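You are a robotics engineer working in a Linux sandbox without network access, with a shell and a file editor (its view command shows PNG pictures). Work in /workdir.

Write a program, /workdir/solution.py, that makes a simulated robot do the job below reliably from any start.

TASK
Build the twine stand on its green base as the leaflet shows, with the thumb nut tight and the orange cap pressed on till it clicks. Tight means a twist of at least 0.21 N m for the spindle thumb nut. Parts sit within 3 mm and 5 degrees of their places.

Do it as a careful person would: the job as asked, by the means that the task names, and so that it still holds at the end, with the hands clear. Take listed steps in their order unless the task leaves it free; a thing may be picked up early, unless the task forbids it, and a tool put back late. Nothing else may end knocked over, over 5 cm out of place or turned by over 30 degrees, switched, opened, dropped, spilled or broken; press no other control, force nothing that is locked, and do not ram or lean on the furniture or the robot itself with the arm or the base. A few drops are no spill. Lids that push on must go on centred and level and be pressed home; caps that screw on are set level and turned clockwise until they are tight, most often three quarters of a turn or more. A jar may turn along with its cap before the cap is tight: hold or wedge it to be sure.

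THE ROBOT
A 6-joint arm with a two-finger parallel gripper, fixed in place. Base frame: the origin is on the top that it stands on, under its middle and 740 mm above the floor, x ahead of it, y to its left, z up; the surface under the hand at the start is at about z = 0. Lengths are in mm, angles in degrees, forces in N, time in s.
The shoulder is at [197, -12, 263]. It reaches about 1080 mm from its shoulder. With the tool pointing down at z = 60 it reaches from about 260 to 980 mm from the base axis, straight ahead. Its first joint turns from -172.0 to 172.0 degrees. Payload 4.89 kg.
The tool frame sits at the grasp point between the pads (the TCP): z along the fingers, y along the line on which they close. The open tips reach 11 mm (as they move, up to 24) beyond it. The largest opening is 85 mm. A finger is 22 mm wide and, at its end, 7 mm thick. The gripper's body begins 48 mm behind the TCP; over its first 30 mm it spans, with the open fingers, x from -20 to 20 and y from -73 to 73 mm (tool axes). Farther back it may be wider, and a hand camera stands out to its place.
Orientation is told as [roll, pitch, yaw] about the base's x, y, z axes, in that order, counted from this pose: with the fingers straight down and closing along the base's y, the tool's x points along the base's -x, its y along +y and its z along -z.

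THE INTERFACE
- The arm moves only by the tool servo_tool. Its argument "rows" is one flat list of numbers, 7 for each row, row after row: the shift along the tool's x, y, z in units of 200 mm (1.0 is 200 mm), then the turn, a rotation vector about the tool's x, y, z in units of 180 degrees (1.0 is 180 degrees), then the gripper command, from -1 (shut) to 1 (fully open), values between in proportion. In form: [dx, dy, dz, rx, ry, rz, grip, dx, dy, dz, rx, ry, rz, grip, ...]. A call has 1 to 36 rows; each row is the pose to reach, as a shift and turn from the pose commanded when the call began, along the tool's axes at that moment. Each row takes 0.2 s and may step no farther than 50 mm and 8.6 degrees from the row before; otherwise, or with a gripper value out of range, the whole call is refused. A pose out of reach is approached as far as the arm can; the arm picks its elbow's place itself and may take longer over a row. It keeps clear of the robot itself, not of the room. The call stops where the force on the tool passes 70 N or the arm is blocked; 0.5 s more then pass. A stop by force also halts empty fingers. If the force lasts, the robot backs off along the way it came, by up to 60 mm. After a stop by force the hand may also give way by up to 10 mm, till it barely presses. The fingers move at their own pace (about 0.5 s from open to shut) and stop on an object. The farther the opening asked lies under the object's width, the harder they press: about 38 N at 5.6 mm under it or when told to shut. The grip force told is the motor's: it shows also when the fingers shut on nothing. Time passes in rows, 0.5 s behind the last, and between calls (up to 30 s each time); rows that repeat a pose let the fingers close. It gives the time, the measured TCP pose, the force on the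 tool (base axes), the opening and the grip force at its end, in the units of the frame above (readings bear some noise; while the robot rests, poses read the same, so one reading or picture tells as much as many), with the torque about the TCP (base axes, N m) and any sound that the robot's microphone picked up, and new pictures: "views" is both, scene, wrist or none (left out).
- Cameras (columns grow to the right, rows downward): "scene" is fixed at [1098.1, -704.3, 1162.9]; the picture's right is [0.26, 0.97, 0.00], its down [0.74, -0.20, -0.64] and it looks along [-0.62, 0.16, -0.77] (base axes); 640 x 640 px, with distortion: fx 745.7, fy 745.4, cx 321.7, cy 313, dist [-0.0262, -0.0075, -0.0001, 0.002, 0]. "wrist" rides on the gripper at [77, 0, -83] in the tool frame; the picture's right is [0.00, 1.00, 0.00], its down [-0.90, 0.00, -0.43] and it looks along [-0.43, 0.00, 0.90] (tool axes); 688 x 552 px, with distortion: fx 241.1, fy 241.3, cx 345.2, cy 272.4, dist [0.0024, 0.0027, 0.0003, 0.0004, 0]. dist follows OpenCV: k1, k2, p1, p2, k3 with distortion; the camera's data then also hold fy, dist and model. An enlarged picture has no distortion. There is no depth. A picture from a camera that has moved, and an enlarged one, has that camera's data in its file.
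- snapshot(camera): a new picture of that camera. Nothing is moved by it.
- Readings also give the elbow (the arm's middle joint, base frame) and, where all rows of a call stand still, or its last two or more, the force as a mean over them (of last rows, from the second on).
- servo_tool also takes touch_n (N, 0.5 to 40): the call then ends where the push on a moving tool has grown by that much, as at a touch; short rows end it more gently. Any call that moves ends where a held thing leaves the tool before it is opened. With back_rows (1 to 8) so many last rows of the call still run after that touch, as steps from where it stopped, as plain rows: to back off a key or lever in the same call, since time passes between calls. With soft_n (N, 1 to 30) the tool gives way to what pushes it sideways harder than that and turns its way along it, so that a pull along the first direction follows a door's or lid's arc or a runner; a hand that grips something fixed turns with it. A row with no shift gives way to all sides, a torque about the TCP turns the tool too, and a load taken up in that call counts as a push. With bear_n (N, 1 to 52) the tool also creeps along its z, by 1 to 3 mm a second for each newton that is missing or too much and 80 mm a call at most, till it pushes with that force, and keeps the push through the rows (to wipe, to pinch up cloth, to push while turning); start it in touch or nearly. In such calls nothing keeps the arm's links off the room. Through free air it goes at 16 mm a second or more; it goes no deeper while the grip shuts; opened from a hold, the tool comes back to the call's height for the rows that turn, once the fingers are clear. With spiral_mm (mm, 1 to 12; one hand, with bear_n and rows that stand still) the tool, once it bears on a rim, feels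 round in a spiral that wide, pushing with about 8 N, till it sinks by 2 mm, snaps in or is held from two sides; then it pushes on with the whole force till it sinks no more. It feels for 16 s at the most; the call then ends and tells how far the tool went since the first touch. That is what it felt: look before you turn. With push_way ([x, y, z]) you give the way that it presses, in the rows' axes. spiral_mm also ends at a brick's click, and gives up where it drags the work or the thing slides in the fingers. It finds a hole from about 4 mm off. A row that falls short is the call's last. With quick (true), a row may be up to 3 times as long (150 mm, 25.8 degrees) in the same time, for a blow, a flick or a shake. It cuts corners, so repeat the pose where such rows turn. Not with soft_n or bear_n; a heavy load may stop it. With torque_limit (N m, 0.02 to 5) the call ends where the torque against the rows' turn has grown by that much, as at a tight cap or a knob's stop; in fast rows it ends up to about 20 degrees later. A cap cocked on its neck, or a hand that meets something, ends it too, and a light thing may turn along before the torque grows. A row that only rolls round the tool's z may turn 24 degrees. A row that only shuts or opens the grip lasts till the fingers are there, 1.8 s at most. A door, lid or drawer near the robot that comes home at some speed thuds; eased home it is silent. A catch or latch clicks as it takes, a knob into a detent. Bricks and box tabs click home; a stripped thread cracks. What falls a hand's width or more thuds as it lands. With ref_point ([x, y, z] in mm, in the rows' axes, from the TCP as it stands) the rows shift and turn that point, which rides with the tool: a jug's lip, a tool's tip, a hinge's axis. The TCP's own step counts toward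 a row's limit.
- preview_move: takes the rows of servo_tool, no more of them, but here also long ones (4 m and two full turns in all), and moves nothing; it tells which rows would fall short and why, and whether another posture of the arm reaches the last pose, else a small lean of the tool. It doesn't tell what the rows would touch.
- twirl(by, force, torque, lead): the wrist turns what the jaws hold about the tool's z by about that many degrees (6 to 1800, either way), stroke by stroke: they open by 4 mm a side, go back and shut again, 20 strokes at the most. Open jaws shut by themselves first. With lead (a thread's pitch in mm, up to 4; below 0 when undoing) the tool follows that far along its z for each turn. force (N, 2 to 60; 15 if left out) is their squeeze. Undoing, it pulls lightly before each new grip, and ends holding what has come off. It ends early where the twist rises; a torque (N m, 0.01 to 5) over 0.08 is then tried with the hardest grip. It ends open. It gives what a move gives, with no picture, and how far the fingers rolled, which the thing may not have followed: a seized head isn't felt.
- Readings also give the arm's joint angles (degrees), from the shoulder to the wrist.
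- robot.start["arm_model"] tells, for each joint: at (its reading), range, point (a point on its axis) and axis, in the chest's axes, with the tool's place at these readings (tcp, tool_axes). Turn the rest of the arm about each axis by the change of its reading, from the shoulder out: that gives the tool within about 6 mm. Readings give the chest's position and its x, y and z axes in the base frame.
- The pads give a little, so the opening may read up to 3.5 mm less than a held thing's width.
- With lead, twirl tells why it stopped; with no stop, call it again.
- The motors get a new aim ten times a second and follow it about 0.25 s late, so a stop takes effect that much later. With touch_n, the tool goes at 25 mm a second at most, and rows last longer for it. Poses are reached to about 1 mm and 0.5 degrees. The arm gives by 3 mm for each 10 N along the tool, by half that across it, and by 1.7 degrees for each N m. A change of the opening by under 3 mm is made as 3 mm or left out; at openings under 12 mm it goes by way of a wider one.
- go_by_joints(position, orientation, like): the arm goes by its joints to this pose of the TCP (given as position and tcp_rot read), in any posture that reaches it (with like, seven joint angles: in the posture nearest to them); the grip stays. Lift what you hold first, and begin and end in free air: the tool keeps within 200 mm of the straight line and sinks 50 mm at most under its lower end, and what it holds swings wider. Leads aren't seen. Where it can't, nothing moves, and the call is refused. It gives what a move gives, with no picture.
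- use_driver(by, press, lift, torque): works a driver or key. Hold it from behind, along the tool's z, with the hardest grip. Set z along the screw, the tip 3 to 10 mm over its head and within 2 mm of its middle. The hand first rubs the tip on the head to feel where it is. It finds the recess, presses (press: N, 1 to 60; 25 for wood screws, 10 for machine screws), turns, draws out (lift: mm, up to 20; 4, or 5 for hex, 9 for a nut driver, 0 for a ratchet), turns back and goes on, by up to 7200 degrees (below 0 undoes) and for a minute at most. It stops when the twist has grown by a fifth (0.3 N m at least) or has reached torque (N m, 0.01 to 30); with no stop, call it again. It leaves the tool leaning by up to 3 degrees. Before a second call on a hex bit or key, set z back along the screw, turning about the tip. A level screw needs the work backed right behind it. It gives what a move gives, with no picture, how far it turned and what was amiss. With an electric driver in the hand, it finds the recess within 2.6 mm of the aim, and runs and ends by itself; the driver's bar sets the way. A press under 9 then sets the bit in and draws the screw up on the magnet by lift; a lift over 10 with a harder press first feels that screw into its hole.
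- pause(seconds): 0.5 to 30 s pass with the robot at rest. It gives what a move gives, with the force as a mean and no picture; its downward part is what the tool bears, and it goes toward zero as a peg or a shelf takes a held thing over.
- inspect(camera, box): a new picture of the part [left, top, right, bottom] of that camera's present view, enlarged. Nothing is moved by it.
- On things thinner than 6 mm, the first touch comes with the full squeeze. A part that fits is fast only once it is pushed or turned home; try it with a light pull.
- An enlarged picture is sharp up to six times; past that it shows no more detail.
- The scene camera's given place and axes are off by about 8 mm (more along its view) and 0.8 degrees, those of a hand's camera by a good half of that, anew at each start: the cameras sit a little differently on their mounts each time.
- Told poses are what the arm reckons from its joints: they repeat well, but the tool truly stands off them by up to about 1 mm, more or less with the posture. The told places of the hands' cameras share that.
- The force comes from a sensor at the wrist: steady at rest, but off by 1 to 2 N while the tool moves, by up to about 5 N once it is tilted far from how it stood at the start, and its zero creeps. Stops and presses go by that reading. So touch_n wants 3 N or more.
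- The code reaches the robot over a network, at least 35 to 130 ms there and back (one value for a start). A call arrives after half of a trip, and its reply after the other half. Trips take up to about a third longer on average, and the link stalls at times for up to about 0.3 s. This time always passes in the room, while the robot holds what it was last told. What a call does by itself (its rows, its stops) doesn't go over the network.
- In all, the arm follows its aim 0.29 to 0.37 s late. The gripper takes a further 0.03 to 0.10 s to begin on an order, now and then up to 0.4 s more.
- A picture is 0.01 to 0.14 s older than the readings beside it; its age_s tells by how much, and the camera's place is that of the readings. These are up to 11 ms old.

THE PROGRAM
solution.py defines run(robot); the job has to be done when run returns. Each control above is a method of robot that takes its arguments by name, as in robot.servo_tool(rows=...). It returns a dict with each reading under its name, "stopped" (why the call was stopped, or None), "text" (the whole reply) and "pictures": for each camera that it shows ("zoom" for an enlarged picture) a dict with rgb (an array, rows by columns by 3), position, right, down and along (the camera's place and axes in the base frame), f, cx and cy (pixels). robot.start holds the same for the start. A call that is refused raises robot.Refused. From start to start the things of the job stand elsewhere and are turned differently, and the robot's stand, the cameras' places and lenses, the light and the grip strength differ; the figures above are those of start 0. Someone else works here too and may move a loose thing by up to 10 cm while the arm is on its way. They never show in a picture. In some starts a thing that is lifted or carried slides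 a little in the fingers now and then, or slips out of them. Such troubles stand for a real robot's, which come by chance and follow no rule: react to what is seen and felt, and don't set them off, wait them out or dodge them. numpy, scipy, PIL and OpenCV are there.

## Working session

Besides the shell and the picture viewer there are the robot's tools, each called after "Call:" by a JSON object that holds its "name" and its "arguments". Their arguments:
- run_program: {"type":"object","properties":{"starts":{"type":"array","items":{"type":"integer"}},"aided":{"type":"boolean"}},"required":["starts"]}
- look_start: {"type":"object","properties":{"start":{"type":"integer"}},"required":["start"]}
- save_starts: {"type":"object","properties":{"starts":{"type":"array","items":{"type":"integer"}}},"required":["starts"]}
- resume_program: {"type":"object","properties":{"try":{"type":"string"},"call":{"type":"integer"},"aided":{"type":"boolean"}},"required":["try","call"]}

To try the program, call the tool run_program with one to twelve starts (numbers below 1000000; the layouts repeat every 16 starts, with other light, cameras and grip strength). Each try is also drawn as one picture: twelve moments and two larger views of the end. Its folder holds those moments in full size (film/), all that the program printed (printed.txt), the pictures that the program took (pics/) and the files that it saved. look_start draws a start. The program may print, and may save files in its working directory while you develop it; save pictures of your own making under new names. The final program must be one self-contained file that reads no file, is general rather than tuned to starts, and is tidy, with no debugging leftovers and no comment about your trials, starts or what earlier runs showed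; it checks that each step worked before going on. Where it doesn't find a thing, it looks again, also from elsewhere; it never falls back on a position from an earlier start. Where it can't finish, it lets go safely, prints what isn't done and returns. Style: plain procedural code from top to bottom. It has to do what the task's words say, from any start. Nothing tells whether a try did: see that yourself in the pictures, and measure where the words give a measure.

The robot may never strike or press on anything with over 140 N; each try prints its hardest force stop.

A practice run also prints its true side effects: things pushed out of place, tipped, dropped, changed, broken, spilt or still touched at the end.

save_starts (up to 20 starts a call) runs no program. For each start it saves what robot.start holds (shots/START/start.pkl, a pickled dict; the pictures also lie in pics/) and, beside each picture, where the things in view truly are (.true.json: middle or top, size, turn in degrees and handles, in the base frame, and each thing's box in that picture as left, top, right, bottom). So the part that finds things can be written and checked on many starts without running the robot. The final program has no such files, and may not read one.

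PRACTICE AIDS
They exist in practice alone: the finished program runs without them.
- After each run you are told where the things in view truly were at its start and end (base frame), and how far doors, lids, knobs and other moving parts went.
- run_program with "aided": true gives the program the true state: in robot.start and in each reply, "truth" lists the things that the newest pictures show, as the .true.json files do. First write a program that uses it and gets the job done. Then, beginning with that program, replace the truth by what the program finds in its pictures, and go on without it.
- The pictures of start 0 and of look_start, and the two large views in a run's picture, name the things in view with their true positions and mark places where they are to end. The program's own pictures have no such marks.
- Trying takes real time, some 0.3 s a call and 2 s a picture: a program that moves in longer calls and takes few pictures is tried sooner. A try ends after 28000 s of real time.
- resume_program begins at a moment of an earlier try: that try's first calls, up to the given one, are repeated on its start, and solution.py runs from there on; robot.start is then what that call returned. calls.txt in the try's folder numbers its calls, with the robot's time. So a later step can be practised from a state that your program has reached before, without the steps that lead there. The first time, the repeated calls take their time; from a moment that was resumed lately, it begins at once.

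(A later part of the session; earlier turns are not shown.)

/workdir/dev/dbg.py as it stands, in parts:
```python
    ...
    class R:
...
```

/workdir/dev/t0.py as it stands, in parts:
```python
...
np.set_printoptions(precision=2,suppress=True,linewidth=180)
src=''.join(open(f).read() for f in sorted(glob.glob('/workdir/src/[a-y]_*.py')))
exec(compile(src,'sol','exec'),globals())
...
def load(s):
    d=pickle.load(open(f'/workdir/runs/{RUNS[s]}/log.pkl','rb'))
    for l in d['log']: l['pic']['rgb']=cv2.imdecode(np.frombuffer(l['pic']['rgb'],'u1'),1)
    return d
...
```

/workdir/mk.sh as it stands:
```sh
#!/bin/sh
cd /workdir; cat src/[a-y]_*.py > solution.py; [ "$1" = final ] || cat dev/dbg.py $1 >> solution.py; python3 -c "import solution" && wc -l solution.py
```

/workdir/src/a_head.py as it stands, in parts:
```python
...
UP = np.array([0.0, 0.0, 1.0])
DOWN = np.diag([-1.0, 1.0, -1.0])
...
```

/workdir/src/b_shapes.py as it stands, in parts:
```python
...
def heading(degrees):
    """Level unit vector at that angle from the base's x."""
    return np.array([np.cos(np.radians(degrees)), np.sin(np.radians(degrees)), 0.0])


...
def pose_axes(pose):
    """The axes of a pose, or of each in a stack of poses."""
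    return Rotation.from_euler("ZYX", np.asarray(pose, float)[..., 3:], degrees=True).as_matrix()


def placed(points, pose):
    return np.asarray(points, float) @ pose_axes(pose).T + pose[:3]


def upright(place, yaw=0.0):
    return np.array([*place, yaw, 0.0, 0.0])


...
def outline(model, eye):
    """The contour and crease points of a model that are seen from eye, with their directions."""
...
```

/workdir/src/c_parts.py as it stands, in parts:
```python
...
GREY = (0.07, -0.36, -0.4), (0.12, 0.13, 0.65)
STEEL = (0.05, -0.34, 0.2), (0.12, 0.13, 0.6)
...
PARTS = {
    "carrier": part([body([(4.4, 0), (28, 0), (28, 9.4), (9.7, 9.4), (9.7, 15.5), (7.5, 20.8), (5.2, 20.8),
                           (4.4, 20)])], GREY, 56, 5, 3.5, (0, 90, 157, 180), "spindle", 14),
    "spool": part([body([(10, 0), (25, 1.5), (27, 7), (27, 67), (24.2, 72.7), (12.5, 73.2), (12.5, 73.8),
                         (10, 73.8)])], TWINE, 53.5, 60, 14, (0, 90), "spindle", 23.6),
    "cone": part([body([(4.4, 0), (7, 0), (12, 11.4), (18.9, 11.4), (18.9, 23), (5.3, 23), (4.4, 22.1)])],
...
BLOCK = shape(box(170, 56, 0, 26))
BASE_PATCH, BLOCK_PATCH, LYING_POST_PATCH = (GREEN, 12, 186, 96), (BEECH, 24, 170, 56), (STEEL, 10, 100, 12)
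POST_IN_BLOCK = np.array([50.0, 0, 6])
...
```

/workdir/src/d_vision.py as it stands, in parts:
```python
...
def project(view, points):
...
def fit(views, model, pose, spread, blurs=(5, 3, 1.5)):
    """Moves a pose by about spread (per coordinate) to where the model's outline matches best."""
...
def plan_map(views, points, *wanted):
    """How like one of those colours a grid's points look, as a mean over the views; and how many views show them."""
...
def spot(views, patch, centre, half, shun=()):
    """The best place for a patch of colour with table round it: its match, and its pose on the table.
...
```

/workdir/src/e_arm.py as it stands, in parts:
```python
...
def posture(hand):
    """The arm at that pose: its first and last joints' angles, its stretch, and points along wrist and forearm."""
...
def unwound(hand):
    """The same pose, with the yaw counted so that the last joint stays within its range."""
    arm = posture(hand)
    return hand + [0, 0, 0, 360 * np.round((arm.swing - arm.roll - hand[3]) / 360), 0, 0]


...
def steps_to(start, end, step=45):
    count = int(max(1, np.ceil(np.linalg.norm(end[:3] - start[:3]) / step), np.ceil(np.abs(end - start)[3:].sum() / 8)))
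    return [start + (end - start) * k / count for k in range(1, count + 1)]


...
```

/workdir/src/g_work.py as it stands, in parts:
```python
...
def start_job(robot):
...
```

```bash
cd /workdir && for s in 0 1 2 4 5 6; do echo "=== $s"; grep -v '^\[' runs/014_start$s/printed.txt | grep -v TOUCH| grep -v 'rolled: 720' | cut -c1-240 | head -22; done; grep -n -B3 -A25 'INSTALL weight' runs/014_start5/printed.txt | cut -c1-200 | head -60
```

```text
=== 0
the spool has been moved
    call 112 servo_tool {} [71.2, -413.6, 244.7] F [0.0, -0.3, 0.4] w 66.0 | out of reach, approached as far as the arm can: row 8 (row 8: the arm would meet the robot's body; short by 24.0 mm and 0.0 degrees)
the arm did not get through: None
    call 114 servo_tool {} [71.2, -413.7, 244.6] F [0.1, -0.2, 0.2] w 70.1 | out of reach, approached as far as the arm can: row 2 (row 2: the arm would meet the robot's body; short by 24.0 mm and 1.0 degrees)
the arm did not get through: None
    call 116 servo_tool {} [71.2, -413.7, 244.7] F [0.0, -0.2, 0.2] w 70.1 | out of reach, approached as far as the arm can: row 2 (row 2: the arm would meet the robot's body; short by 24.0 mm and 1.0 degrees)
the arm did not get through: None
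    call 118 servo_tool {} [71.2, -413.7, 244.7] F [0.1, -0.7, 0.1] w 70.1 | out of reach, approached as far as the arm can: row 2 (row 2: the arm would meet the robot's body; short by 24.0 mm and 1.0 degrees)
the arm did not get through: None
the cone could not be fitted
done: ['carrier', 'spool']
cpu 30 calls 119
=== 1
    call 64 servo_tool {'touch_n': 5} [703.9, -187.2, 91.0] F [1.9, -1.7, 1.1] w 7.9 | stopped in row 27: the held thing left the tool; the commanded pose is now the measured one
    call 155 servo_tool {'bear_n': 6, 'spiral_mm': 4, 'push_way': [np.float64(-0.04361938736533601), np.float64(0.001743667200027079), np.float64(0.9990466999447867)]} [705.9, -188.9, 148.7] F [-0.4, -0.7, 1.9] w 29.2 | the tool went since 
    call 168 twirl {'by': 720, 'force': 15, 'lead': 1.25, 'torque': 0.3} [704.6, -187.6, 141.9] F [0.2, -1.0, 1.1] w 44.4 | fingers rolled: 0.0; strokes: 2; stopped: the twist at the wrist rose to the torque asked for
the pulley has been moved
    call 295 servo_tool {} [602.0, -186.7, 142.4] F [-0.2, -0.8, 1.4] w 33.6 | heard: snap
the cap did not click
the cap was not found
the cap was not found
the cap was not found
the cap could not be fitted
done: ['carrier', 'spool', 'cone', 'nut', 'post', 'pulley', 'weight']
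cpu 276 calls 557
=== 2
    call 155 servo_tool {'bear_n': 6, 'spiral_mm': 4, 'push_way': [np.float64(-0.04536298812925378), np.float64(0.0017435316721533256), np.float64(0.998969048271914)]} [606.1, -239.1, 144.6] F [0.4, -0.5, 1.8] w 28.8 | the tool went since t
    call 168 twirl {'by': 720, 'force': 15, 'lead': 1.25, 'torque': 0.3} [605.2, -237.4, 139.7] F [0.8, -0.3, -0.3] w 45.5 | fingers rolled: 26.0; strokes: 2; stopped: the twist at the wrist rose to the torque asked for
    call 284 servo_tool {} [501.6, -237.6, 140.4] F [1.0, -1.0, -0.1] w 33.5 | heard: snap
the cap did not click
the cap was not found
the cap was not found
the cap was not found
the cap could not be fitted
done: ['carrier', 'spool', 'cone', 'nut', 'post', 'pulley', 'weight']
cpu 269 calls 538
=== 4
    call 164 twirl {'by': 720, 'force': 15, 'lead': 1.25, 'torque': 0.3} [295.8, -560.9, 140.6] F [0.1, -0.6, -0.6] w 44.5 | fingers rolled: 26.0; strokes: 2; stopped: the twist at the wrist rose to the torque asked for
    call 292 servo_tool {} [223.8, -489.5, 157.2] F [0.0, -0.1, 9.7] w 0.0 | heard: snap
done: ['carrier', 'spool', 'cone', 'nut', 'post', 'pulley', 'weight', 'cap']
cpu 66 calls 293
=== 5
the spool has been moved
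    call 154 servo_tool {} [511.9, -292.1, 63.8] F [0.3, -0.1, -0.1] w 0.0 | stopped in row 6: the held thing left the tool; the commanded pose is now the measured one
the nut slipped out of the fingers
    call 203 twirl {'by': 720, 'force': 15, 'lead': 1.25, 'torque': 0.3} [704.6, -187.6, 141.9] F [0.2, -0.5, -0.2] w 44.5 | fingers rolled: 0.0; strokes: 2; stopped: the twist at the wrist rose to the torque asked for
    call 283 servo_tool {} [531.2, -241.4, 174.5] F [-0.4, -0.2, -0.2] w 0.0 | stopped in row 4: the held thing left the tool; the commanded pose is now the measured one
the arm did not get through: stopped in row 4: the held thing left the tool; the commanded pose is now the measured one
    call 310 servo_tool {} [529.4, -243.7, 59.8] F [0.6, -0.4, -0.9] w 1.9 | stopped in row 6: the held thing left the tool; the commanded pose is now the measured one
the weight slipped out of the fingers
    call 341 servo_tool {} [531.7, -240.8, 152.8] F [0.0, 0.1, -0.3] w 0.0 | stopped in row 3: the held thing left the tool; the commanded pose is now the measured one
the arm did not get through: stopped in row 3: the held thing left the tool; the commanded pose is now the measured one
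    call 419 servo_tool {} [603.7, -188.0, 156.8] F [0.3, 0.3, 9.7] w 0.0 | heard: snap
done: ['carrier', 'spool', 'cone', 'nut', 'post', 'pulley', 'weight', 'cap']
cpu 138 calls 420
=== 6
    call 58 servo_tool {} [821.9, -68.5, 174.8] F [0.4, -0.2, 0.0] w 0.0 | stopped in row 4: the held thing left the tool; the commanded pose is now the measured one
the arm did not get through: stopped in row 4: the held thing left the tool; the commanded pose is now the measured one
the carrier has been moved
    call 164 servo_tool {'bear_n': 6, 'spiral_mm': 4, 'push_way': [np.float64(0.5692795234308444), np.float64(0.0028698182603417023), np.float64(0.822139032247894)]} [693.2, -187.4, 120.7] F [1.9, 0.4, 1.8] w 37.2 | the tool went since the 
    call 206 twirl {'by': 720, 'force': 15, 'lead': 1.25, 'torque': 0.3} [703.8, -188.4, 142.5] F [0.3, 0.1, 0.3] w 44.4 | fingers rolled: 9.0; strokes: 2; stopped: the twist at the wrist rose to the torque asked for
    call 325 servo_tool {} [601.3, -187.0, 139.5] F [0.1, 0.1, 0.9] w 34.0 | heard: snap
the cap did not click
the cap has been moved
the cap can't be gripped as it lies
the cap was not found
the cap could not be fitted
done: ['carrier', 'spool', 'cone', 'nut', 'post', 'pulley', 'weight']
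cpu 216 calls 513
89-    call 260 servo_tool {'touch_n': 5} [603.3, -187.9, 113.5] F [0.0, -0.4, 1.5] w 33.9 | stopped in row 17: TOUCH
90-[260 616s]   let go pulley [ 603.25 -187.92   89.26] F [ 0.  -0.4  1.5] gf 34.8
91-[266 624s]   fit height_in_place pulley d [ 0.28 -0.51 -0.57 -0.    0.    0.  ] m 0.58
92:[266 624s] INSTALL weight
93-[274 637s]   resting weight [ 528.46 -243.43    4.63    0.      0.      0.  ] m 0.61
94-[274 637s]   grasp weight 45.6 158 (np.float64(2.6455718069571375), array([ 528.46, -243.43,   25.08, -105.  ,    0.  ,    0.  ]), array([  0.  ,   0.  , -20.45,   0.  ,   0.  ,   0.  ]))
95-[274 637s]   grasp weight 36.6 158 (np.float64(2.6455718069571375), array([ 528.46, -243.43,   25.08, -105.  ,    0.  ,    0.  ]), array([  0.  ,   0.  , -20.45,   0.  ,   0.  ,   0.  ]))
96-[276 643s]   fit pick_up weight d [-0.2  -0.67  0.    0.    0.    0.  ] m 0.59
97-[282 652s]   fit check_grip weight d [0.81 0.08 0.   0.   0.   0.  ] m 0.48
98-[282 652s]   fit check_grip weight d [ 1.03  0.25  0.15  0.   -3.43  0.  ] m 0.53
99-    call 283 servo_tool {} [531.2, -241.4, 174.5] F [-0.4, -0.2, -0.2] w 0.0 | stopped in row 4: the held thing left the tool; the commanded pose is now the measured one
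100-the arm did not get through: stopped in row 4: the held thing left the tool; the commanded pose is now the measured one
101:[284 655s] INSTALL weight
102-[296 674s] around {'block': [664.0, -318.0, 0.0, 166.0], 'cap': [934.0, -181.0, 8.0, 0.0], 'carrier': [705.0, -187.0, 18.0, -0.0], 'spool': [705.0, -188.0, 86.0, -0.0], 'cone': [705.0, -188.0, 104
103-[304 695s]   resting weight [ 528.8  -243.31    4.49    0.      0.      0.  ] m 0.62
104-[304 695s]   grasp weight 45.6 158 (np.float64(3.0917349432909345), array([ 528.8 , -243.31,   25.08,  -45.  ,    0.  ,    0.  ]), array([  0.  ,   0.  , -20.59,   0.  ,   0.  ,   0.  ]))
105-[304 695s]   grasp weight 36.6 158 (np.float64(3.0917349432909345), array([ 528.8 , -243.31,   25.08,  -45.  ,    0.  ,    0.  ]), array([  0.  ,   0.  , -20.59,   0.  ,   0.  ,   0.  ]))
106-[306 702s]   fit pick_up weight d [ 0.4  -0.27  0.    0.    0.    0.  ] m 0.58
107-    call 310 servo_tool {} [529.4, -243.7, 59.8] F [0.6, -0.4, -0.9] w 1.9 | stopped in row 6: the held thing left the tool; the commanded pose is now the measured one
108-the weight slipped out of the fingers
109:[312 711s] INSTALL weight
110-[324 732s] around {'block': [664.0, -318.0, 0.0, 166.0], 'cap': [934.0, -181.0, 8.0, 0.0], 'carrier': [705.0, -187.0, 18.0, -0.0], 'spool': [705.0, -188.0, 86.0, -0.0], 'cone': [705.0, -188.0, 104
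111-[332 755s]   resting weight [ 531.2  -241.51    5.38    0.      0.      0.  ] m 0.63
112-[332 755s]   grasp weight 45.6 157 (np.float64(0.4109712272474013), array([ 531.2 , -241.51,   25.08,  -45.  ,    0.  ,    0.  ]), array([  0. ,   0. , -19.7,   0. ,   0. ,   0. ]))
113-[332 755s]   grasp weight 36.6 157 (np.float64(0.4109712272474013), array([ 531.2 , -241.51,   25.08,  -45.  ,    0.  ,    0.  ]), array([  0. ,   0. , -19.7,   0. ,   0. ,   0. ]))
114-[334 762s]   fit pick_up weight d [ 0.3  -0.04 -0.    0.    0.    0.  ] m 0.59
115-[340 769s]   fit check_grip weight d [ 0.13 -0.13  0.    0.    0.    0.  ] m 0.56
116-[340 769s]   fit check_grip weight d [ 0.35 -0.19 -0.12  0.   -1.31  0.  ] m 0.57
117-    call 341 servo_tool {} [531.7, -240.8, 152.8] F [0.0, 0.1, -0.3] w 0.0 | stopped in row 3: the held thing left the tool; the commanded pose is now the measured one
118-the arm did not get through: stopped in row 3: the held thing left the tool; the commanded pose is now the measured one
119:[342 772s] INSTALL weight
120-[354 792s] around {'block': [664.0, -318.0, 0.0, 166.0], 'cap': [934.0, -181.0, 8.0, 0.0], 'carrier': [705.0, -187.0, 18.0, -0.0], 'spool': [705.0, -188.0, 86.0, -0.0], 'cone': [705.0, -188.0, 104
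121-[362 817s]   resting weight [ 530.7  -240.93    4.41    0.      0.      0.  ] m 0.63
122-[362 817s]   grasp weight 45.6 157 (np.float64(3.313676005680676), array([ 530.7 , -240.93,   25.08,  -45.  ,    0.  ,    0.  ]), array([  0.  ,   0.  , -20.67,   0.  ,   0.  ,   0.  ]))
123-[362 817s]   grasp weight 36.6 157 (np.float64(3.313676005680676), array([ 530.7 , -240.93,   25.08,  -45.  ,    0.  ,    0.  ]), array([  0.  ,   0.  , -20.67,   0.  ,   0.  ,   0.  ]))
124-[364 824s]   fit pick_up weight d [ 0.43 -0.58 -0.    0.    0.    0.  ] m 0.58
125-[370 832s]   fit check_grip weight d [ 0.34 -0.01  0.    0.    0.    0.  ] m 0.51
126-[370 832s]   fit check_grip weight d [-0.36  0.09  1.3   0.   -1.59  0.  ] m 0.60
127-[373 836s]   fit check_grip weight d [-0.1  -0.27  0.    0.    0.    0.  ] m 0.56
128-[373 836s]   fit check_grip weight d [ 3.43 -0.07 -4.57  0.   -4.3   0.  ] m 0.42
129-[377 844s]   let go weight [ 603.06 -187.64  103.32] F [0.4 0.1 2.4] gf 34.8
130-[383 852s]   fit height_in_place weight d [-0.02  0.23 -0.72 -0.    0.    0.  ] m 0.55
131-[383 852s] INSTALL cap
132-[391 863s]   resting cap [ 934.21 -180.71    7.52    0.      0.      0.  ] m 0.68
133-[391 863s]   grasp cap 38 124 (np.float64(0.051000000000000156), array([ 934.21, -180.71,   26.17,  -45.  ,    0.  ,    0.  ]), array([  0.  ,   0.  , -18.65,   0.  ,   0.  ,   0.  ]))
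134-[391 863s]   grasp cap 29 124 (np.float64(0.051000000000000156), array([ 934.21, -180.71,   26.17,  -45.  ,    0.  ,    0.  ]), array([  0.  ,   0.  , -18.65,   0.  ,   0.  ,   0.  ]))
135-[393 869s]   fit pick_up cap d [ 0.18 -0.34  0.    0.    0.    0.  ] m 0.65
136-[399 876s]   fit check_grip cap d [-0.04  0.16 -0.    0.    0.    0.  ] m 0.70
137-[399 876s]   fit check_grip cap d [-0.89  0.18  0.97  0.   -8.81  0.  ] m 0.63
138-[402 881s]   fit check_grip cap d [ 0.39 -0.49 -0.    0.    0.    0.  ] m 0.69
139-[402 881s]   fit check_grip cap d [ 0.01 -0.56  0.49  0.   -5.82  0.  ] m 0.62
140-    call 406 servo_tool {'touch_n': 5} [603.3, -187.0, 141.8] F [0.3, -0.4, 1.2] w 22.1 | stopped in row 3: TOUCH
141-[406 888s]   let go cap [ 603.39 -187.37  115.52] F [ 0.3 -0.4  1.2] gf 35.4
142-[412 896s]   fit height_in_place cap d [ 0.18 -0.12  0.05 -0.    0.    0.  ] m 0.74
143-    call 414 servo_tool {'touch_n': 3} [603.7, -187.9, 158.2] F [0.6, 0.0, 0.3] w 0.0 | stopped in row 8: TOUCH
144-    call 419 servo_tool {} [603.7, -188.0, 156.8] F [0.3, 0.3, 9.7] w 0.0 | heard: snap
```

```bash
cd /workdir && ls runs/014_start0 | head; sed -n 110,114p runs/014_start0/calls.txt | cut -c1-400; python3 - <<'E'
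import json,glob
f=sorted(glob.glob('shots/3/pics/*true.json'))[0]
print(open(f).read()[:700])
E
cat > dev/x1.py <<'E'
def run(robot):
    job = start_job(robot)
    print(robot.start['text'])
    job.opening=70
    def pv(hand):
        tool = pose_axes(job.hand) @ DOWN; rows=[]
        for pose in steps_to(job.hand, unwound(hand), 200)[-30:]:
            turn = Rotation.from_matrix(tool.T @ pose_axes(pose) @ DOWN).as_rotvec()
            rows += [*(pose[:3] - job.hand[:3]) @ tool / 200, *turn / np.pi, job.opening / 42.5 - 1]
        return robot.preview_move(rows=[float(v) for v in rows])
    for yaw in range(-260,80,20):
        hand=upright([*(np.array([123,-373,0])+77*heading(yaw))[:2],250],yaw)
        a=posture(hand); r=pv(hand)
        print(yaw,hand[:2],'roll %.0f stretch %.0f swing %.0f'%(a.roll,a.stretch,a.swing), {k:v for k,v in r.items() if k not in ('text',)} if yaw==-260 else '', r['text'][:300].replace('\n','|'))
E
./mk.sh dev/x1.py
```

```text
calls.txt
film
film.png
fits.png
log.pkl
pics
printed.txt
solution.py
110 197.5 s servo_tool
111 197.6 s inspect
112 200.3 s servo_tool
113 201.2 s servo_tool
114 202.3 s servo_tool
{"time_s": 0.0, "things": [{"name": "spool carrier", "centre": [781.0, 10.0, 11.0], "size": [56.0, 56.0, 21.0], "yaw": 67.0, "tilt": 0, "foot_top_z": [0.0, 21.0], "box": [315, 485, 358, 525]}, {"name": "twine spool", "centre": [688.0, -34.0, 37.0], "size": [54.0, 54.0, 74.0], "yaw": 146.0, "tilt": 0, "foot_top_z": [0.0, 74.0], "box": [343, 403, 383, 464]}, {"name": "centring cone", "centre": [924.0, -302.0, 12.0], "size": [38.0, 38.0, 23.0], "yaw": -25.0, "tilt": 0, "foot_top_z": [0.0, 23.0], "box": [97, 414, 126, 439]}, {"name": "square guide post", "centre": [686.0, -293.0, 61.0], "size": [12.0, 12.0, 110.0], "yaw": 173.0, "tilt": 0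, "foot_top_z": [6.0, 116.0], "box": [238, 303, 251, 354]}
1052 solution.py
```

Call:
{"name": "resume_program", "arguments": {"try": "014_start0", "call": 111}}

```text
start 0: the program crashed; ended at 198 s after 0 calls; force stops 0; side effects: none; picture: runs/015_start0/film.png
truly, at the start (base frame, mm): spool carrier middle [250.0, -877.0, 11.0], turned -90.0 degrees; twine spool middle [456.0, -621.0, 37.0], turned 56.0 degrees; centring cone middle [123.0, -373.0, 12.0], turned 177.0 degrees; square guide post middle [173.0, -663.0, 61.0], turned 137.0 degrees; guide pulley middle [375.0, -493.0, 7.0], turned 119.0 degrees; drag weight middle [164.0, -530.0, 6.0], turned -128.0 degrees; spindle thumb nut middle [348.0, -333.0, 8.0], turned 30.0 degrees; post cap middle [241.0, -375.0, 9.0], turned -166.0 degrees; twine stand leaflet middle [13.0, -724.0, 133.0], turned 133.0 degrees; drilled beech block middle [136.0, -629.0, 13.0], turned 137.0 degrees; medium round battery middle [-10.0, -411.0, 25.0], turned -175.0 degrees; medium round battery middle [43.0, -358.0, 25.0], turned 160.0 degrees
truly, at the end (base frame, mm): spool carrier middle [295.0, -560.0, 25.0], turned -101.0 degrees; twine spool middle [295.0, -560.0, 61.0], turned 22.0 degrees; centring cone middle [123.0, -373.0, 12.0], turned 177.0 degrees; square guide post middle [173.0, -663.0, 61.0], turned 137.0 degrees; guide pulley middle [375.0, -493.0, 7.0], turned 119.0 degrees; drag weight middle [164.0, -530.0, 6.0], turned -128.0 degrees; spindle thumb nut middle [348.0, -333.0, 8.0], turned 30.0 degrees; post cap middle [241.0, -375.0, 9.0], turned -166.0 degrees; drilled beech block middle [136.0, -629.0, 13.0], turned 137.0 degrees; twine stand leaflet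 middle [13.0, -724.0, 133.0], turned 133.0 degrees; medium round battery middle [43.0, -358.0, 25.0], turned 160.0 degrees; medium round battery middle [-10.0, -411.0, 25.0], turned -175.0 degrees; large round battery middle [21.0, -286.0, 31.0], turned 85.0 degrees; large round battery middle [-32.0, -339.0, 31.0], turned 110.0 degrees; large round battery middle [-85.0, -392.0, 31.0], turned 135.0 degrees
Traceback (most recent call last):
  File "solution.py", line 1040, in run
    job = start_job(robot)
  File "solution.py", line 983, in g
    r = f(*a, **k)
  File "solution.py", line 945, in start_job
    job.lens, axes = make_view(robot.start["pictures"]["wrist"]), pose_axes(job.hand)
                               ~~~~~~~~~~~~~~~~~~~~~~~^^^^^^^^^
KeyError: 'wrist'
```

```bash
cd /workdir && sed -i 's/    job = start_job(robot)/    robot.start["pictures"]["wrist"]=robot.snapshot(camera="wrist")["pictures"]["wrist"]; robot.start.update({k:v for k,v in robot.pause(seconds=0.5).items() if k!="pictures"}); import os; print(os.getcwd(), os.path.exists("\/workdir\/mk.sh")); job = start_job(robot)/' dev/x1.py && ./mk.sh dev/x1.py
```

```text
1052 solution.py
```

Call:
{"name": "resume_program", "arguments": {"try": "014_start0", "call": 111}}

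```text
start 0: the program ran to its end; ended at 201 s after 19 calls; force stops 0; side effects: none; picture: runs/016_start0/film.png
truly, at the start (base frame, mm): spool carrier middle [250.0, -877.0, 11.0], turned -90.0 degrees; twine spool middle [456.0, -621.0, 37.0], turned 56.0 degrees; centring cone middle [123.0, -373.0, 12.0], turned 177.0 degrees; square guide post middle [173.0, -663.0, 61.0], turned 137.0 degrees; guide pulley middle [375.0, -493.0, 7.0], turned 119.0 degrees; drag weight middle [164.0, -530.0, 6.0], turned -128.0 degrees; spindle thumb nut middle [348.0, -333.0, 8.0], turned 30.0 degrees; post cap middle [241.0, -375.0, 9.0], turned -166.0 degrees; twine stand leaflet middle [13.0, -724.0, 133.0], turned 133.0 degrees; drilled beech block middle [136.0, -629.0, 13.0], turned 137.0 degrees; medium round battery middle [-10.0, -411.0, 25.0], turned -175.0 degrees; medium round battery middle [43.0, -358.0, 25.0], turned 160.0 degrees
truly, at the end (base frame, mm): spool carrier middle [295.0, -560.0, 25.0], turned -101.0 degrees; twine spool middle [295.0, -560.0, 61.0], turned 22.0 degrees; centring cone middle [123.0, -373.0, 12.0], turned 177.0 degrees; square guide post middle [173.0, -663.0, 61.0], turned 137.0 degrees; guide pulley middle [375.0, -493.0, 7.0], turned 119.0 degrees; drag weight middle [164.0, -530.0, 6.0], turned -128.0 degrees; spindle thumb nut middle [348.0, -333.0, 8.0], turned 30.0 degrees; post cap middle [241.0, -375.0, 9.0], turned -166.0 degrees; drilled beech block middle [136.0, -629.0, 13.0], turned 137.0 degrees; twine stand leaflet middle [13.0, -724.0, 133.0], turned 133.0 degrees; medium round battery middle [43.0, -358.0, 25.0], turned 160.0 degrees; medium round battery middle [-10.0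, -411.0, 25.0], turned -175.0 degrees; large round battery middle [21.0, -286.0, 31.0], turned 85.0 degrees; large round battery middle [-32.0, -339.0, 31.0], turned 110.0 degrees; large round battery middle [-85.0, -392.0, 31.0], turned 135.0 degrees
s with the tool turned by [-13.0, -7.0, 0.0] degrees about the base axes)
-220 [  64.01 -323.51] roll 106 stretch 300 swing -114  would fall short: row 7 (row 7: the arm would meet the robot's body; short by 37.0 mm and 6.0 degrees; no clear posture reaches the last pose from here; it does with the tool turned by [-15.0, -1.0, 0.0] degrees about the base axes)
-200 [  50.64 -346.66] roll 86 stretch 317 swing -114  would fall short: row 5 (row 5: the arm would meet the robot's body; short by 54.0 mm and 5.0 degrees; no clear posture reaches the last pose from here; it does with the tool turned by [-6.0, 14.0, 0.0] degrees about the base axes)
-180 [  46. -373.] roll 67 stretch 338 swing -113  would fall short: row 2 (row 2: the arm would meet the robot's body; short by 46.0 mm and 2.0 degrees; no clear posture reaches the last pose from here; it does with the tool turned by [15.0, 0.0, 0.0] degrees about the base axes)
-160 [  50.64 -399.34] roll 49 stretch 359 swing -111  would fall short: row 2 (row 2: the arm would meet the robot's body; short by 26.0 mm and 0.0 degrees; no clear posture reaches the last pose from here; it does with the tool turned by [14.0, 5.0, 0.0] degrees about the base axes)
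-140 [  64.01 -422.49] roll 32 stretch 378 swing -108  every row is in reach
-120 [  84.5  -439.68] roll 15 stretch 393 swing -105  every row is in reach
-100 [ 109.63 -448.83] roll -1 stretch 403 swing -101  every row is in reach
-80 [ 136.37 -448.83] roll -17 stretch 406 swing -97  every row is in reach
-60 [ 161.5  -439.68] roll -34 stretch 402 swing -94  every row is in reach
-40 [ 181.99 -422.49] roll -52 stretch 393 swing -92  every row is in reach
-20 [ 195.36 -399.34] roll -70 stretch 377 swing -90  every row is in reach
0 [ 200. -373.] roll -89 stretch 358 swing -89  every row is in reach
20 [ 195.36 -346.66] roll -110 stretch 337 swing -90  would fall short: row 24 (row 24: joint 6 at its end (1 is at the shoulder); short by 2.0 mm and 75.0 degrees; another posture of the arm reaches the last pose)
40 [ 181.99 -323.51] roll -132 stretch 317 swing -92  would fall short: row 23, 24, 25, 26 (row 23: joint 6 at its end (1 is at the shoulder); short by 2.0 mm and 79.0 degrees; another posture of the arm reaches the last pose)
60 [ 161.5  -306.32] roll -156 stretch 300 swing -96  would fall short: row 24, 25, 26, 27, 28, 29 (row 24: joint 6 at its end (1 is at the shoulder); short by 2.0 mm and 72.0 degrees; another posture of the arm reaches the last pose)
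```

```bash
cd /workdir && cat runs/016_start0/printed.txt | cut -c1-420
```

```text
/workdir/runs/016_start0 True
clock: 198.8
position: [294.6, -560.9, 175.2]
tcp_rot: [0.0, 0.2, -165.2]
force: [-0.5, -0.4, 0.0]
mean force: [-0.29, -0.54, -0.19]
wrist_torque: [0.04, -0.08, -0.02]
width: 66.0
grip_force: 0.0
joint angles: [-80.1, 24.6, 0.0, 101.7, 126.2, 89.8, 85.1]
elbow: [97.0, -172.9, 649.2]
chest position: [-0.1, -0.0, 263.0]
chest axes: [[1.0, 0.0, 0.0], [0.0, 1.0, 0.0], [0.0, 0.0, 1.0]]
-260 [ 109.63 -297.17] roll 153 stretch 285 swing -107 {'stopped': None, 'every row is in reach': '', 'pictures': {}} every row is in reach
-240 [  84.5  -306.32] roll 129 stretch 289 swing -111  would fall short: row 10 (row 10: the arm would meet the robot's body; short by 6.0 mm and 1.0 degrees; no clear posture reaches the last pose from here; it does with the tool turned by [-13.0, -7.0, 0.0] degrees about the base axes)
-220 [  64.01 -323.51] roll 106 stretch 300 swing -114  would fall short: row 7 (row 7: the arm would meet the robot's body; short by 37.0 mm and 6.0 degrees; no clear posture reaches the last pose from here; it does with the tool turned by [-15.0, -1.0, 0.0] degrees about the base axes)
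-200 [  50.64 -346.66] roll 86 stretch 317 swing -114  would fall short: row 5 (row 5: the arm would meet the robot's body; short by 54.0 mm and 5.0 degrees; no clear posture reaches the last pose from here; it does with the tool turned by [-6.0, 14.0, 0.0] degrees about the base axes)
-180 [  46. -373.] roll 67 stretch 338 swing -113  would fall short: row 2 (row 2: the arm would meet the robot's body; short by 46.0 mm and 2.0 degrees; no clear posture reaches the last pose from here; it does with the tool turned by [15.0, 0.0, 0.0] degrees about the base axes)
-160 [  50.64 -399.34] roll 49 stretch 359 swing -111  would fall short: row 2 (row 2: the arm would meet the robot's body; short by 26.0 mm and 0.0 degrees; no clear posture reaches the last pose from here; it does with the tool turned by [14.0, 5.0, 0.0] degrees about the base axes)
-140 [  64.01 -422.49] roll 32 stretch 378 swing -108  every row is in reach
-120 [  84.5  -439.68] roll 15 stretch 393 swing -105  every row is in reach
-100 [ 109.63 -448.83] roll -1 stretch 403 swing -101  every row is in reach
-80 [ 136.37 -448.83] roll -17 stretch 406 swing -97  every row is in reach
-60 [ 161.5  -439.68] roll -34 stretch 402 swing -94  every row is in reach
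-40 [ 181.99 -422.49] roll -52 stretch 393 swing -92  every row is in reach
-20 [ 195.36 -399.34] roll -70 stretch 377 swing -90  every row is in reach
0 [ 200. -373.] roll -89 stretch 358 swing -89  every row is in reach
20 [ 195.36 -346.66] roll -110 stretch 337 swing -90  would fall short: row 24 (row 24: joint 6 at its end (1 is at the shoulder); short by 2.0 mm and 75.0 degrees; another posture of the arm reaches the last pose)
40 [ 181.99 -323.51] roll -132 stretch 317 swing -92  would fall short: row 23, 24, 25, 26 (row 23: joint 6 at its end (1 is at the shoulder); short by 2.0 mm and 79.0 degrees; another posture of the arm reaches the last pose)
60 [ 161.5  -306.32] roll -156 stretch 300 swing -96  would fall short: row 24, 25, 26, 27, 28, 29 (row 24: joint 6 at its end (1 is at the shoulder); short by 2.0 mm and 72.0 degrees; another posture of the arm reaches the last pose)
```

View /workdir/runs/014_start0/film.png

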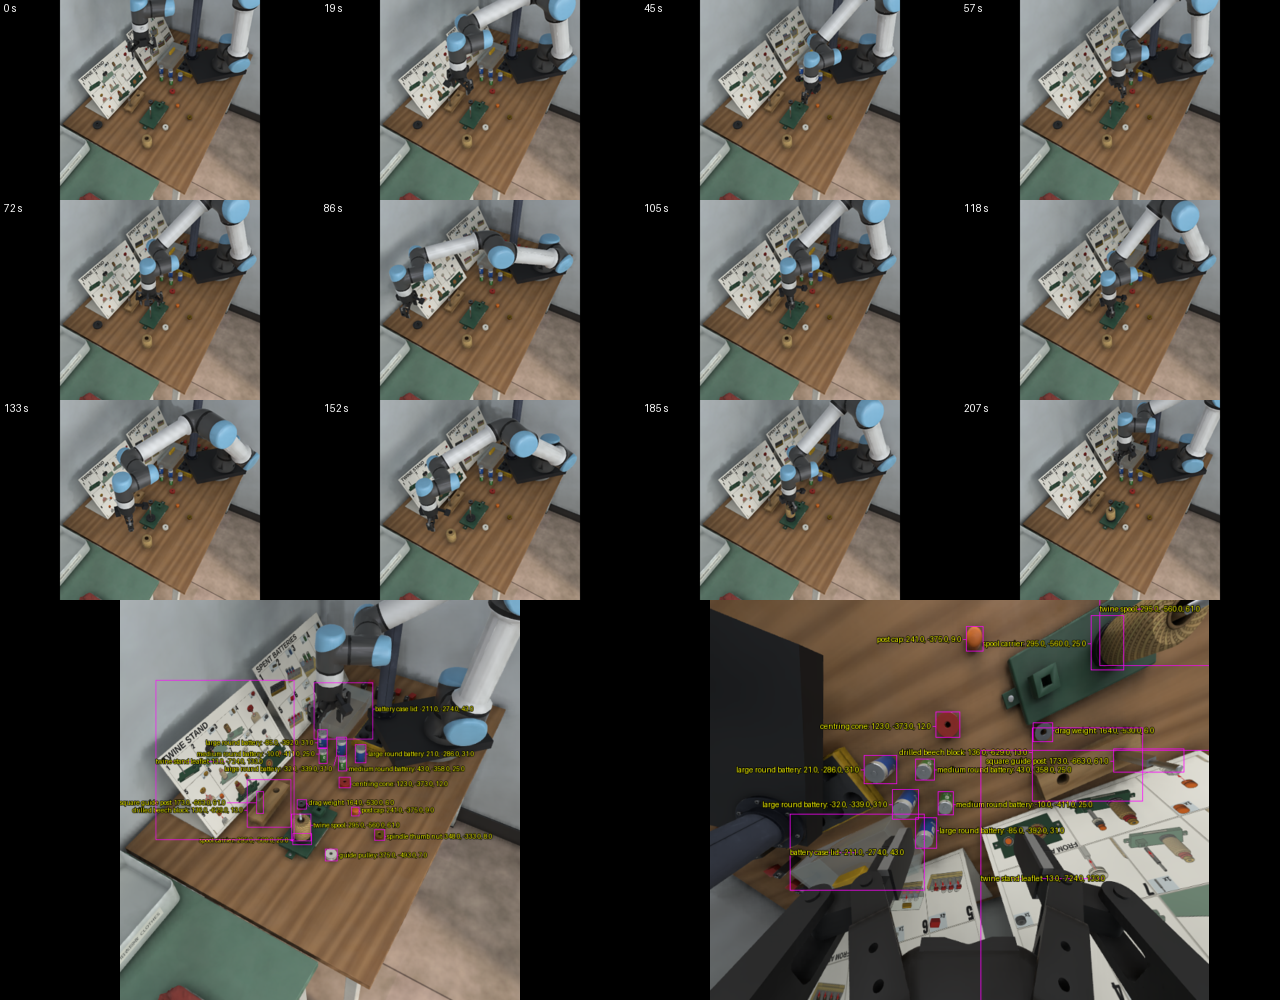

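```bash
cd /workdir && cat dev/t0.py | head -40; cat > dev/lg.py <<'E'
import sys,glob,pickle,cv2,numpy as np
from types import SimpleNamespace
exec(''.join(open(f).read() for f in sorted(glob.glob('/workdir/src/[a-y]_*.py'))))
np.set_printoptions(precision=2,suppress=True,linewidth=200)
def view(d):
    d=dict(d); png=d.pop('png'); return SimpleNamespace(rgb=cv2.imdecode(np.frombuffer(png,'u1'),1),cache={},**d)
def entries(pat,*who):
    for f in sorted(glob.glob('/workdir/runs/%s/log.pkl'%pat)):
        for e in pickle.load(open(f,'rb')):
            if e['who'] in who:
                e['run']=f.split('/')[-2]; e['views']=[view(v) for v in e['views']]; yield e
def tile(v,model,p,text,size=300,zoom=.75):
    im = np.clip(v.rgb.astype('f4') * 130 / np.median(v.rgb.max(2)), 0, 255).astype('u1')
    pt, _ = outline(model, pose_axes(p).T @ (v.eye - p[:3])); uv = project(v, placed(pt, p))
    c = (uv.min(0) + uv.max(0)) / 2; h = (uv.max(0) - uv.min(0)).max() * zoom
    k = size / (2 * h); M = np.array([[k, 0, size / 2 - k * c[0]], [0, k, size / 2 - k * c[1]]])
    im = cv2.warpAffine(im, M, (size, size), flags=cv2.INTER_AREA)
    for q in uv @ M[:, :2].T + M[:, 2]: cv2.circle(im, (int(q[0] * 16), int(q[1] * 16)), 12, (0, 255, 255), -1, cv2.LINE_AA, 4)
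    cv2.putText(im, text, (3, 14), 0, .45, (255, 255, 0), 1); return im
def sheet(T,out,cols=4):
    T=list(T)
    while len(T)%cols: T.append(0*T[0])
    cv2.imwrite(out,np.vstack([np.hstack(T[i:i+cols]) for i in range(0,len(T),cols)])[...,::-1])
E
cat > dev/u1.py <<'E'
exec(open('/workdir/dev/lg.py').read())
names=list(PARTS); R={}
for e in entries('01[34]_*','height_in_place'):
    n=e['name']; R.setdefault(n,[[],[]])[0].append(e['out'][1])
    if n in('nut','cap'): continue
    m=names[names.index(n)+1]; it=PARTS[m]
    p,mt=fit(e['views'],it.model,upright([*e['pose'][:2],it.seat+it.grip]),[.7,.7,3,0,0,0])
    R.setdefault(m,[[],[]])[1].append((round(mt,2),round(float(p[2]-it.seat-it.grip),1)))
for n,(a,b) in R.items(): print(n,np.array(a),b)
E
python3 dev/u1.py
```

```text
import sys,pickle,glob,time,os
import numpy as np,cv2
np.set_printoptions(precision=2,suppress=True,linewidth=180)
src=''.join(open(f).read() for f in sorted(glob.glob('/workdir/src/[a-y]_*.py')))
exec(compile(src,'sol','exec'),globals())
RUNS={6:'011_start6',12:'011_start12',0:'011_start0',**{s:f'012_start{s}' for s in (11,1,2,4,5,7,9,10,13,14,15,24)}}
NAMES=dict(carrier='spool carrier',spool='twine spool',cone='centring cone',nut='spindle thumb nut',post='square guide post',pulley='guide pulley',weight='drag weight',cap='post cap')
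def load(s):
    d=pickle.load(open(f'/workdir/runs/{RUNS[s]}/log.pkl','rb'))
    for l in d['log']: l['pic']['rgb']=cv2.imdecode(np.frombuffer(l['pic']['rgb'],'u1'),1)
    return d
def V(d,tag,mount=np.zeros(6)):
    vs=[make_view(l['pic'],tool_axes(l['rot']),mount) for l in d['log'] if l['tag']==tag]
    if tag in ('survey','over'):
        for v in vs: v.rows=290
    return vs
def draw(view,items,crop=None,size=380,text=''):
    im=view.rgb.copy(); im=np.clip(im.astype('f4')*130/np.median(im.max(2)),0,255).astype('u1')
    allp=[]
    for m,p in items:
        pt,_=outline(m,pose_axes(p).T@(view.eye-p[:3])); allp.append(project(view,placed(pt,p)))
    allp=np.concatenate(allp)
    if crop:
        c=(allp.min(0)+allp.max(0))/2; h=(allp.max(0)-allp.min(0)).max()/2*crop
    else: c=np.array(im.shape[1::-1])/2; h=c.max()
    k=size/(2*h); M=np.array([[k,0,size/2-k*c[0]],[0,k,size/2-k*c[1]]])
    im=cv2.warpAffine(im,M,(size,size),flags=cv2.INTER_CUBIC)
    for q in allp@M[:,:2].T+M[:,2]: cv2.circle(im,(int(q[0]*16),int(q[1]*16)),16,(0,255,255),-1,cv2.LINE_AA,4)
    cv2.putText(im,text,(3,14),0,.45,(255,255,0),1)
    return im
def sheet(ims,cols,out='/workdir/pics/s.png'):
    while len(ims)%cols: ims.append(0*ims[0])
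    cv2.imwrite(out,np.vstack([np.hstack(ims[i:i+cols]) for i in range(0,len(ims),cols)])[...,::-1])
carrier [0.44 0.42 0.44 0.42 0.42 0.45 0.44] []
spool [0.45 0.46 0.46 0.48 0.48 0.47 0.52] [(0.16, -17.6), (0.17, -20.3), (0.16, -20.9), (0.16, -19.4), (0.19, -13.7), (0.17, -18.6), (0.18, -21.4)]
cone [0.52 0.54 0.54 0.49 0.52 0.55] [(0.27, -6.6), (0.28, -3.9), (0.27, -4.2), (0.28, -4.0), (0.27, -4.8), (0.27, -4.4), (0.26, -5.1)]
nut [0.58 0.63 0.62 0.63 0.6  0.61 0.58 0.6  0.58 0.62 0.62 0.63] [(0.16, -7.7), (0.16, -7.1), (0.16, -8.1), (0.16, -7.2), (0.16, -8.1), (0.23, -13.4)]
post [0.59 0.6  0.59 0.63 0.6  0.53] []
pulley [0.57 0.54 0.58 0.59 0.58 0.59] [(0.22, -10.3), (0.19, -11.8), (0.2, -6.4), (0.22, -26.1), (0.22, -12.1), (0.18, -4.3)]
weight [0.55 0.55 0.57 0.57 0.55 0.58] [(0.25, -5.0), (0.23, -7.0), (0.25, -5.2), (0.24, -4.6), (0.25, -5.4), (0.26, -4.6)]
cap [0.74 0.73 0.73 0.72 0.74 0.77] [(0.3, -9.1), (0.3, -12.1), (0.29, -9.2), (0.32, -9.2), (0.28, -9.3), (0.28, -7.8)]
```

```bash
cd /workdir && cat > dev/u2.py <<'E'
exec(open('/workdir/dev/lg.py').read())
seen={}
for e in entries('01[34]_*','survey'):
    seen[e['run']]=seen.get(e['run'],0)+1
    if seen[e['run']]>2: continue
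    c=placed([-40,0,0],e['base']); V=e['views']
    m,pose=spot(V,BLOCK_PATCH,c,500); pose,mb=fit(V,BLOCK,pose,[2,2,0,1.5,0,0],(2,1.5))
    ends=[upright(placed(POST_IN_BLOCK+PARTS["post"].grip*UP,end),end[3]) for end in (pose,pose+[0,0,0,180,0,0])]
    f=[fit(V,PARTS["post"].model,end,[1,1,0,0,0,0],(1.5,))[1] for end in ends]
    f1=[[round(fit([v],PARTS["post"].model,end,[1,1,0,0,0,0],(1.5,))[1],2) for v in V] for end in ends]
    col=[plan_map(V,placed(np.array([[[0,0,z] for z in (-30,-10,10)]]),end),STEEL,GREY)[0].mean() for end in ends]
    print(e['run'],e['n'],len(V),'%.2f %.2f'%(m,mb),np.array(f),np.array(col),f1, 'lying %.2f'%spot(V,LYING_POST_PATCH,c,400)[0],'standing',spot(V,PARTS['post'].patch,c,400))
E
python3 dev/u2.py
```

```text
013_start3 17 6 0.58 0.57 [0.25 0.32] [0.   0.33] [[0.24, 0.22, 0.23, 0.28, 0.29, 0.26], [0.39, 0.36, 0.37, 0.4, 0.42, 0.37]] lying 0.49 standing (0.7711086869239807, array([ 386.5 , -222.98,    0.  ,    0.  ,    0.  ,    0.  ]))
014_start0 17 6 0.81 0.60 [0.29 0.38] [0.   0.22] [[0.32, 0.27, 0.29, 0.26, 0.42, 0.3], [0.42, 0.39, 0.4, 0.37, 0.43, 0.51]] lying 0.45 standing (0.7866781949996948, array([  47.39, -361.15,    0.  ,    0.  ,    0.  ,    0.  ]))
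014_start1 17 6 0.53 0.48 [0.31 0.27] [0.24 0.  ] [[0.4, 0.34, 0.34, 0.34, 0.33, 0.39], [0.24, 0.23, 0.22, 0.27, 0.42, 0.28]] lying 0.30 standing (0.7300704121589661, array([ 392.37, -223.61,    0.  ,    0.  ,    0.  ,    0.  ]))
014_start1 339 6 0.49 0.58 [0.29 0.28] [0. 0.] [[0.26, 0.32, 0.29, 0.42, 0.27, 0.27], [0.4, 0.24, 0.31, 0.23, 0.33, 0.3]] lying 0.39 standing (0.8137062191963196, array([ 386.41, -221.33,    0.  ,    0.  ,    0.  ,    0.  ]))
014_start2 17 6 0.66 0.49 [0.25 0.33] [0.06 0.08] [[0.25, 0.28, 0.2, 0.28, 0.3, 0.26], [0.29, 0.22, 0.39, 0.44, 0.43, 0.52]] lying 0.42 standing (0.735041081905365, array([ 277.24, -272.22,    0.  ,    0.  ,    0.  ,    0.  ]))
014_start2 327 6 0.76 0.61 [0.25 0.33] [0. 0.] [[0.25, 0.29, 0.22, 0.27, 0.32, 0.3], [0.3, 0.15, 0.22, 0.44, 0.28, 0.68]] lying 0.46 standing (0.8139228224754333, array([ 287.2 , -269.78,    0.  ,    0.  ,    0.  ,    0.  ]))
014_start4 17 6 0.76 0.58 [0.25 0.38] [0.   0.26] [[0.24, 0.2, 0.21, 0.26, 0.36, 0.35], [0.42, 0.21, 0.42, 0.41, 0.4, 0.57]] lying 0.34 standing (0.792890727519989, array([  53.33, -362.26,    0.  ,    0.  ,    0.  ,    0.  ]))
014_start5 17 6 0.74 0.52 [0.27 0.33] [0.   0.37] [[0.28, 0.21, 0.23, 0.29, 0.41, 0.28], [0.35, 0.31, 0.36, 0.37, 0.41, 0.53]] lying 0.38 standing (0.803291916847229, array([ 386.37, -221.29,    0.  ,    0.  ,    0.  ,    0.  ]))
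014_start5 168 6 0.77 0.60 [0.28 0.38] [0.   0.21] [[0.34, 0.19, 0.23, 0.3, 0.44, 0.28], [0.41, 0.34, 0.38, 0.4, 0.43, 0.54]] lying 0.39 standing (0.8182311654090881, array([ 387.12, -221.78,    0.  ,    0.  ,    0.  ,    0.  ]))
014_start6 17 6 0.54 0.44 [0.37 0.26] [0.41 0.  ] [[0.38, 0.41, 0.41, 0.4, 0.42, 0.41], [0.29, 0.23, 0.2, 0.24, 0.49, 0.28]] lying 0.30 standing (0.7070717215538025, array([ 386. , -222.4,    0. ,    0. ,    0. ,    0. ]))
014_start6 71 6 0.58 0.59 [0.38 0.31] [0.25 0.  ] [[0.42, 0.42, 0.4, 0.36, 0.44, 0.38], [0.38, 0.23, 0.31, 0.24, 0.52, 0.3]] lying 0.37 standing (0.7560102343559265, array([ 387.82, -221.85,    0.  ,    0.  ,    0.  ,    0.  ]))
```

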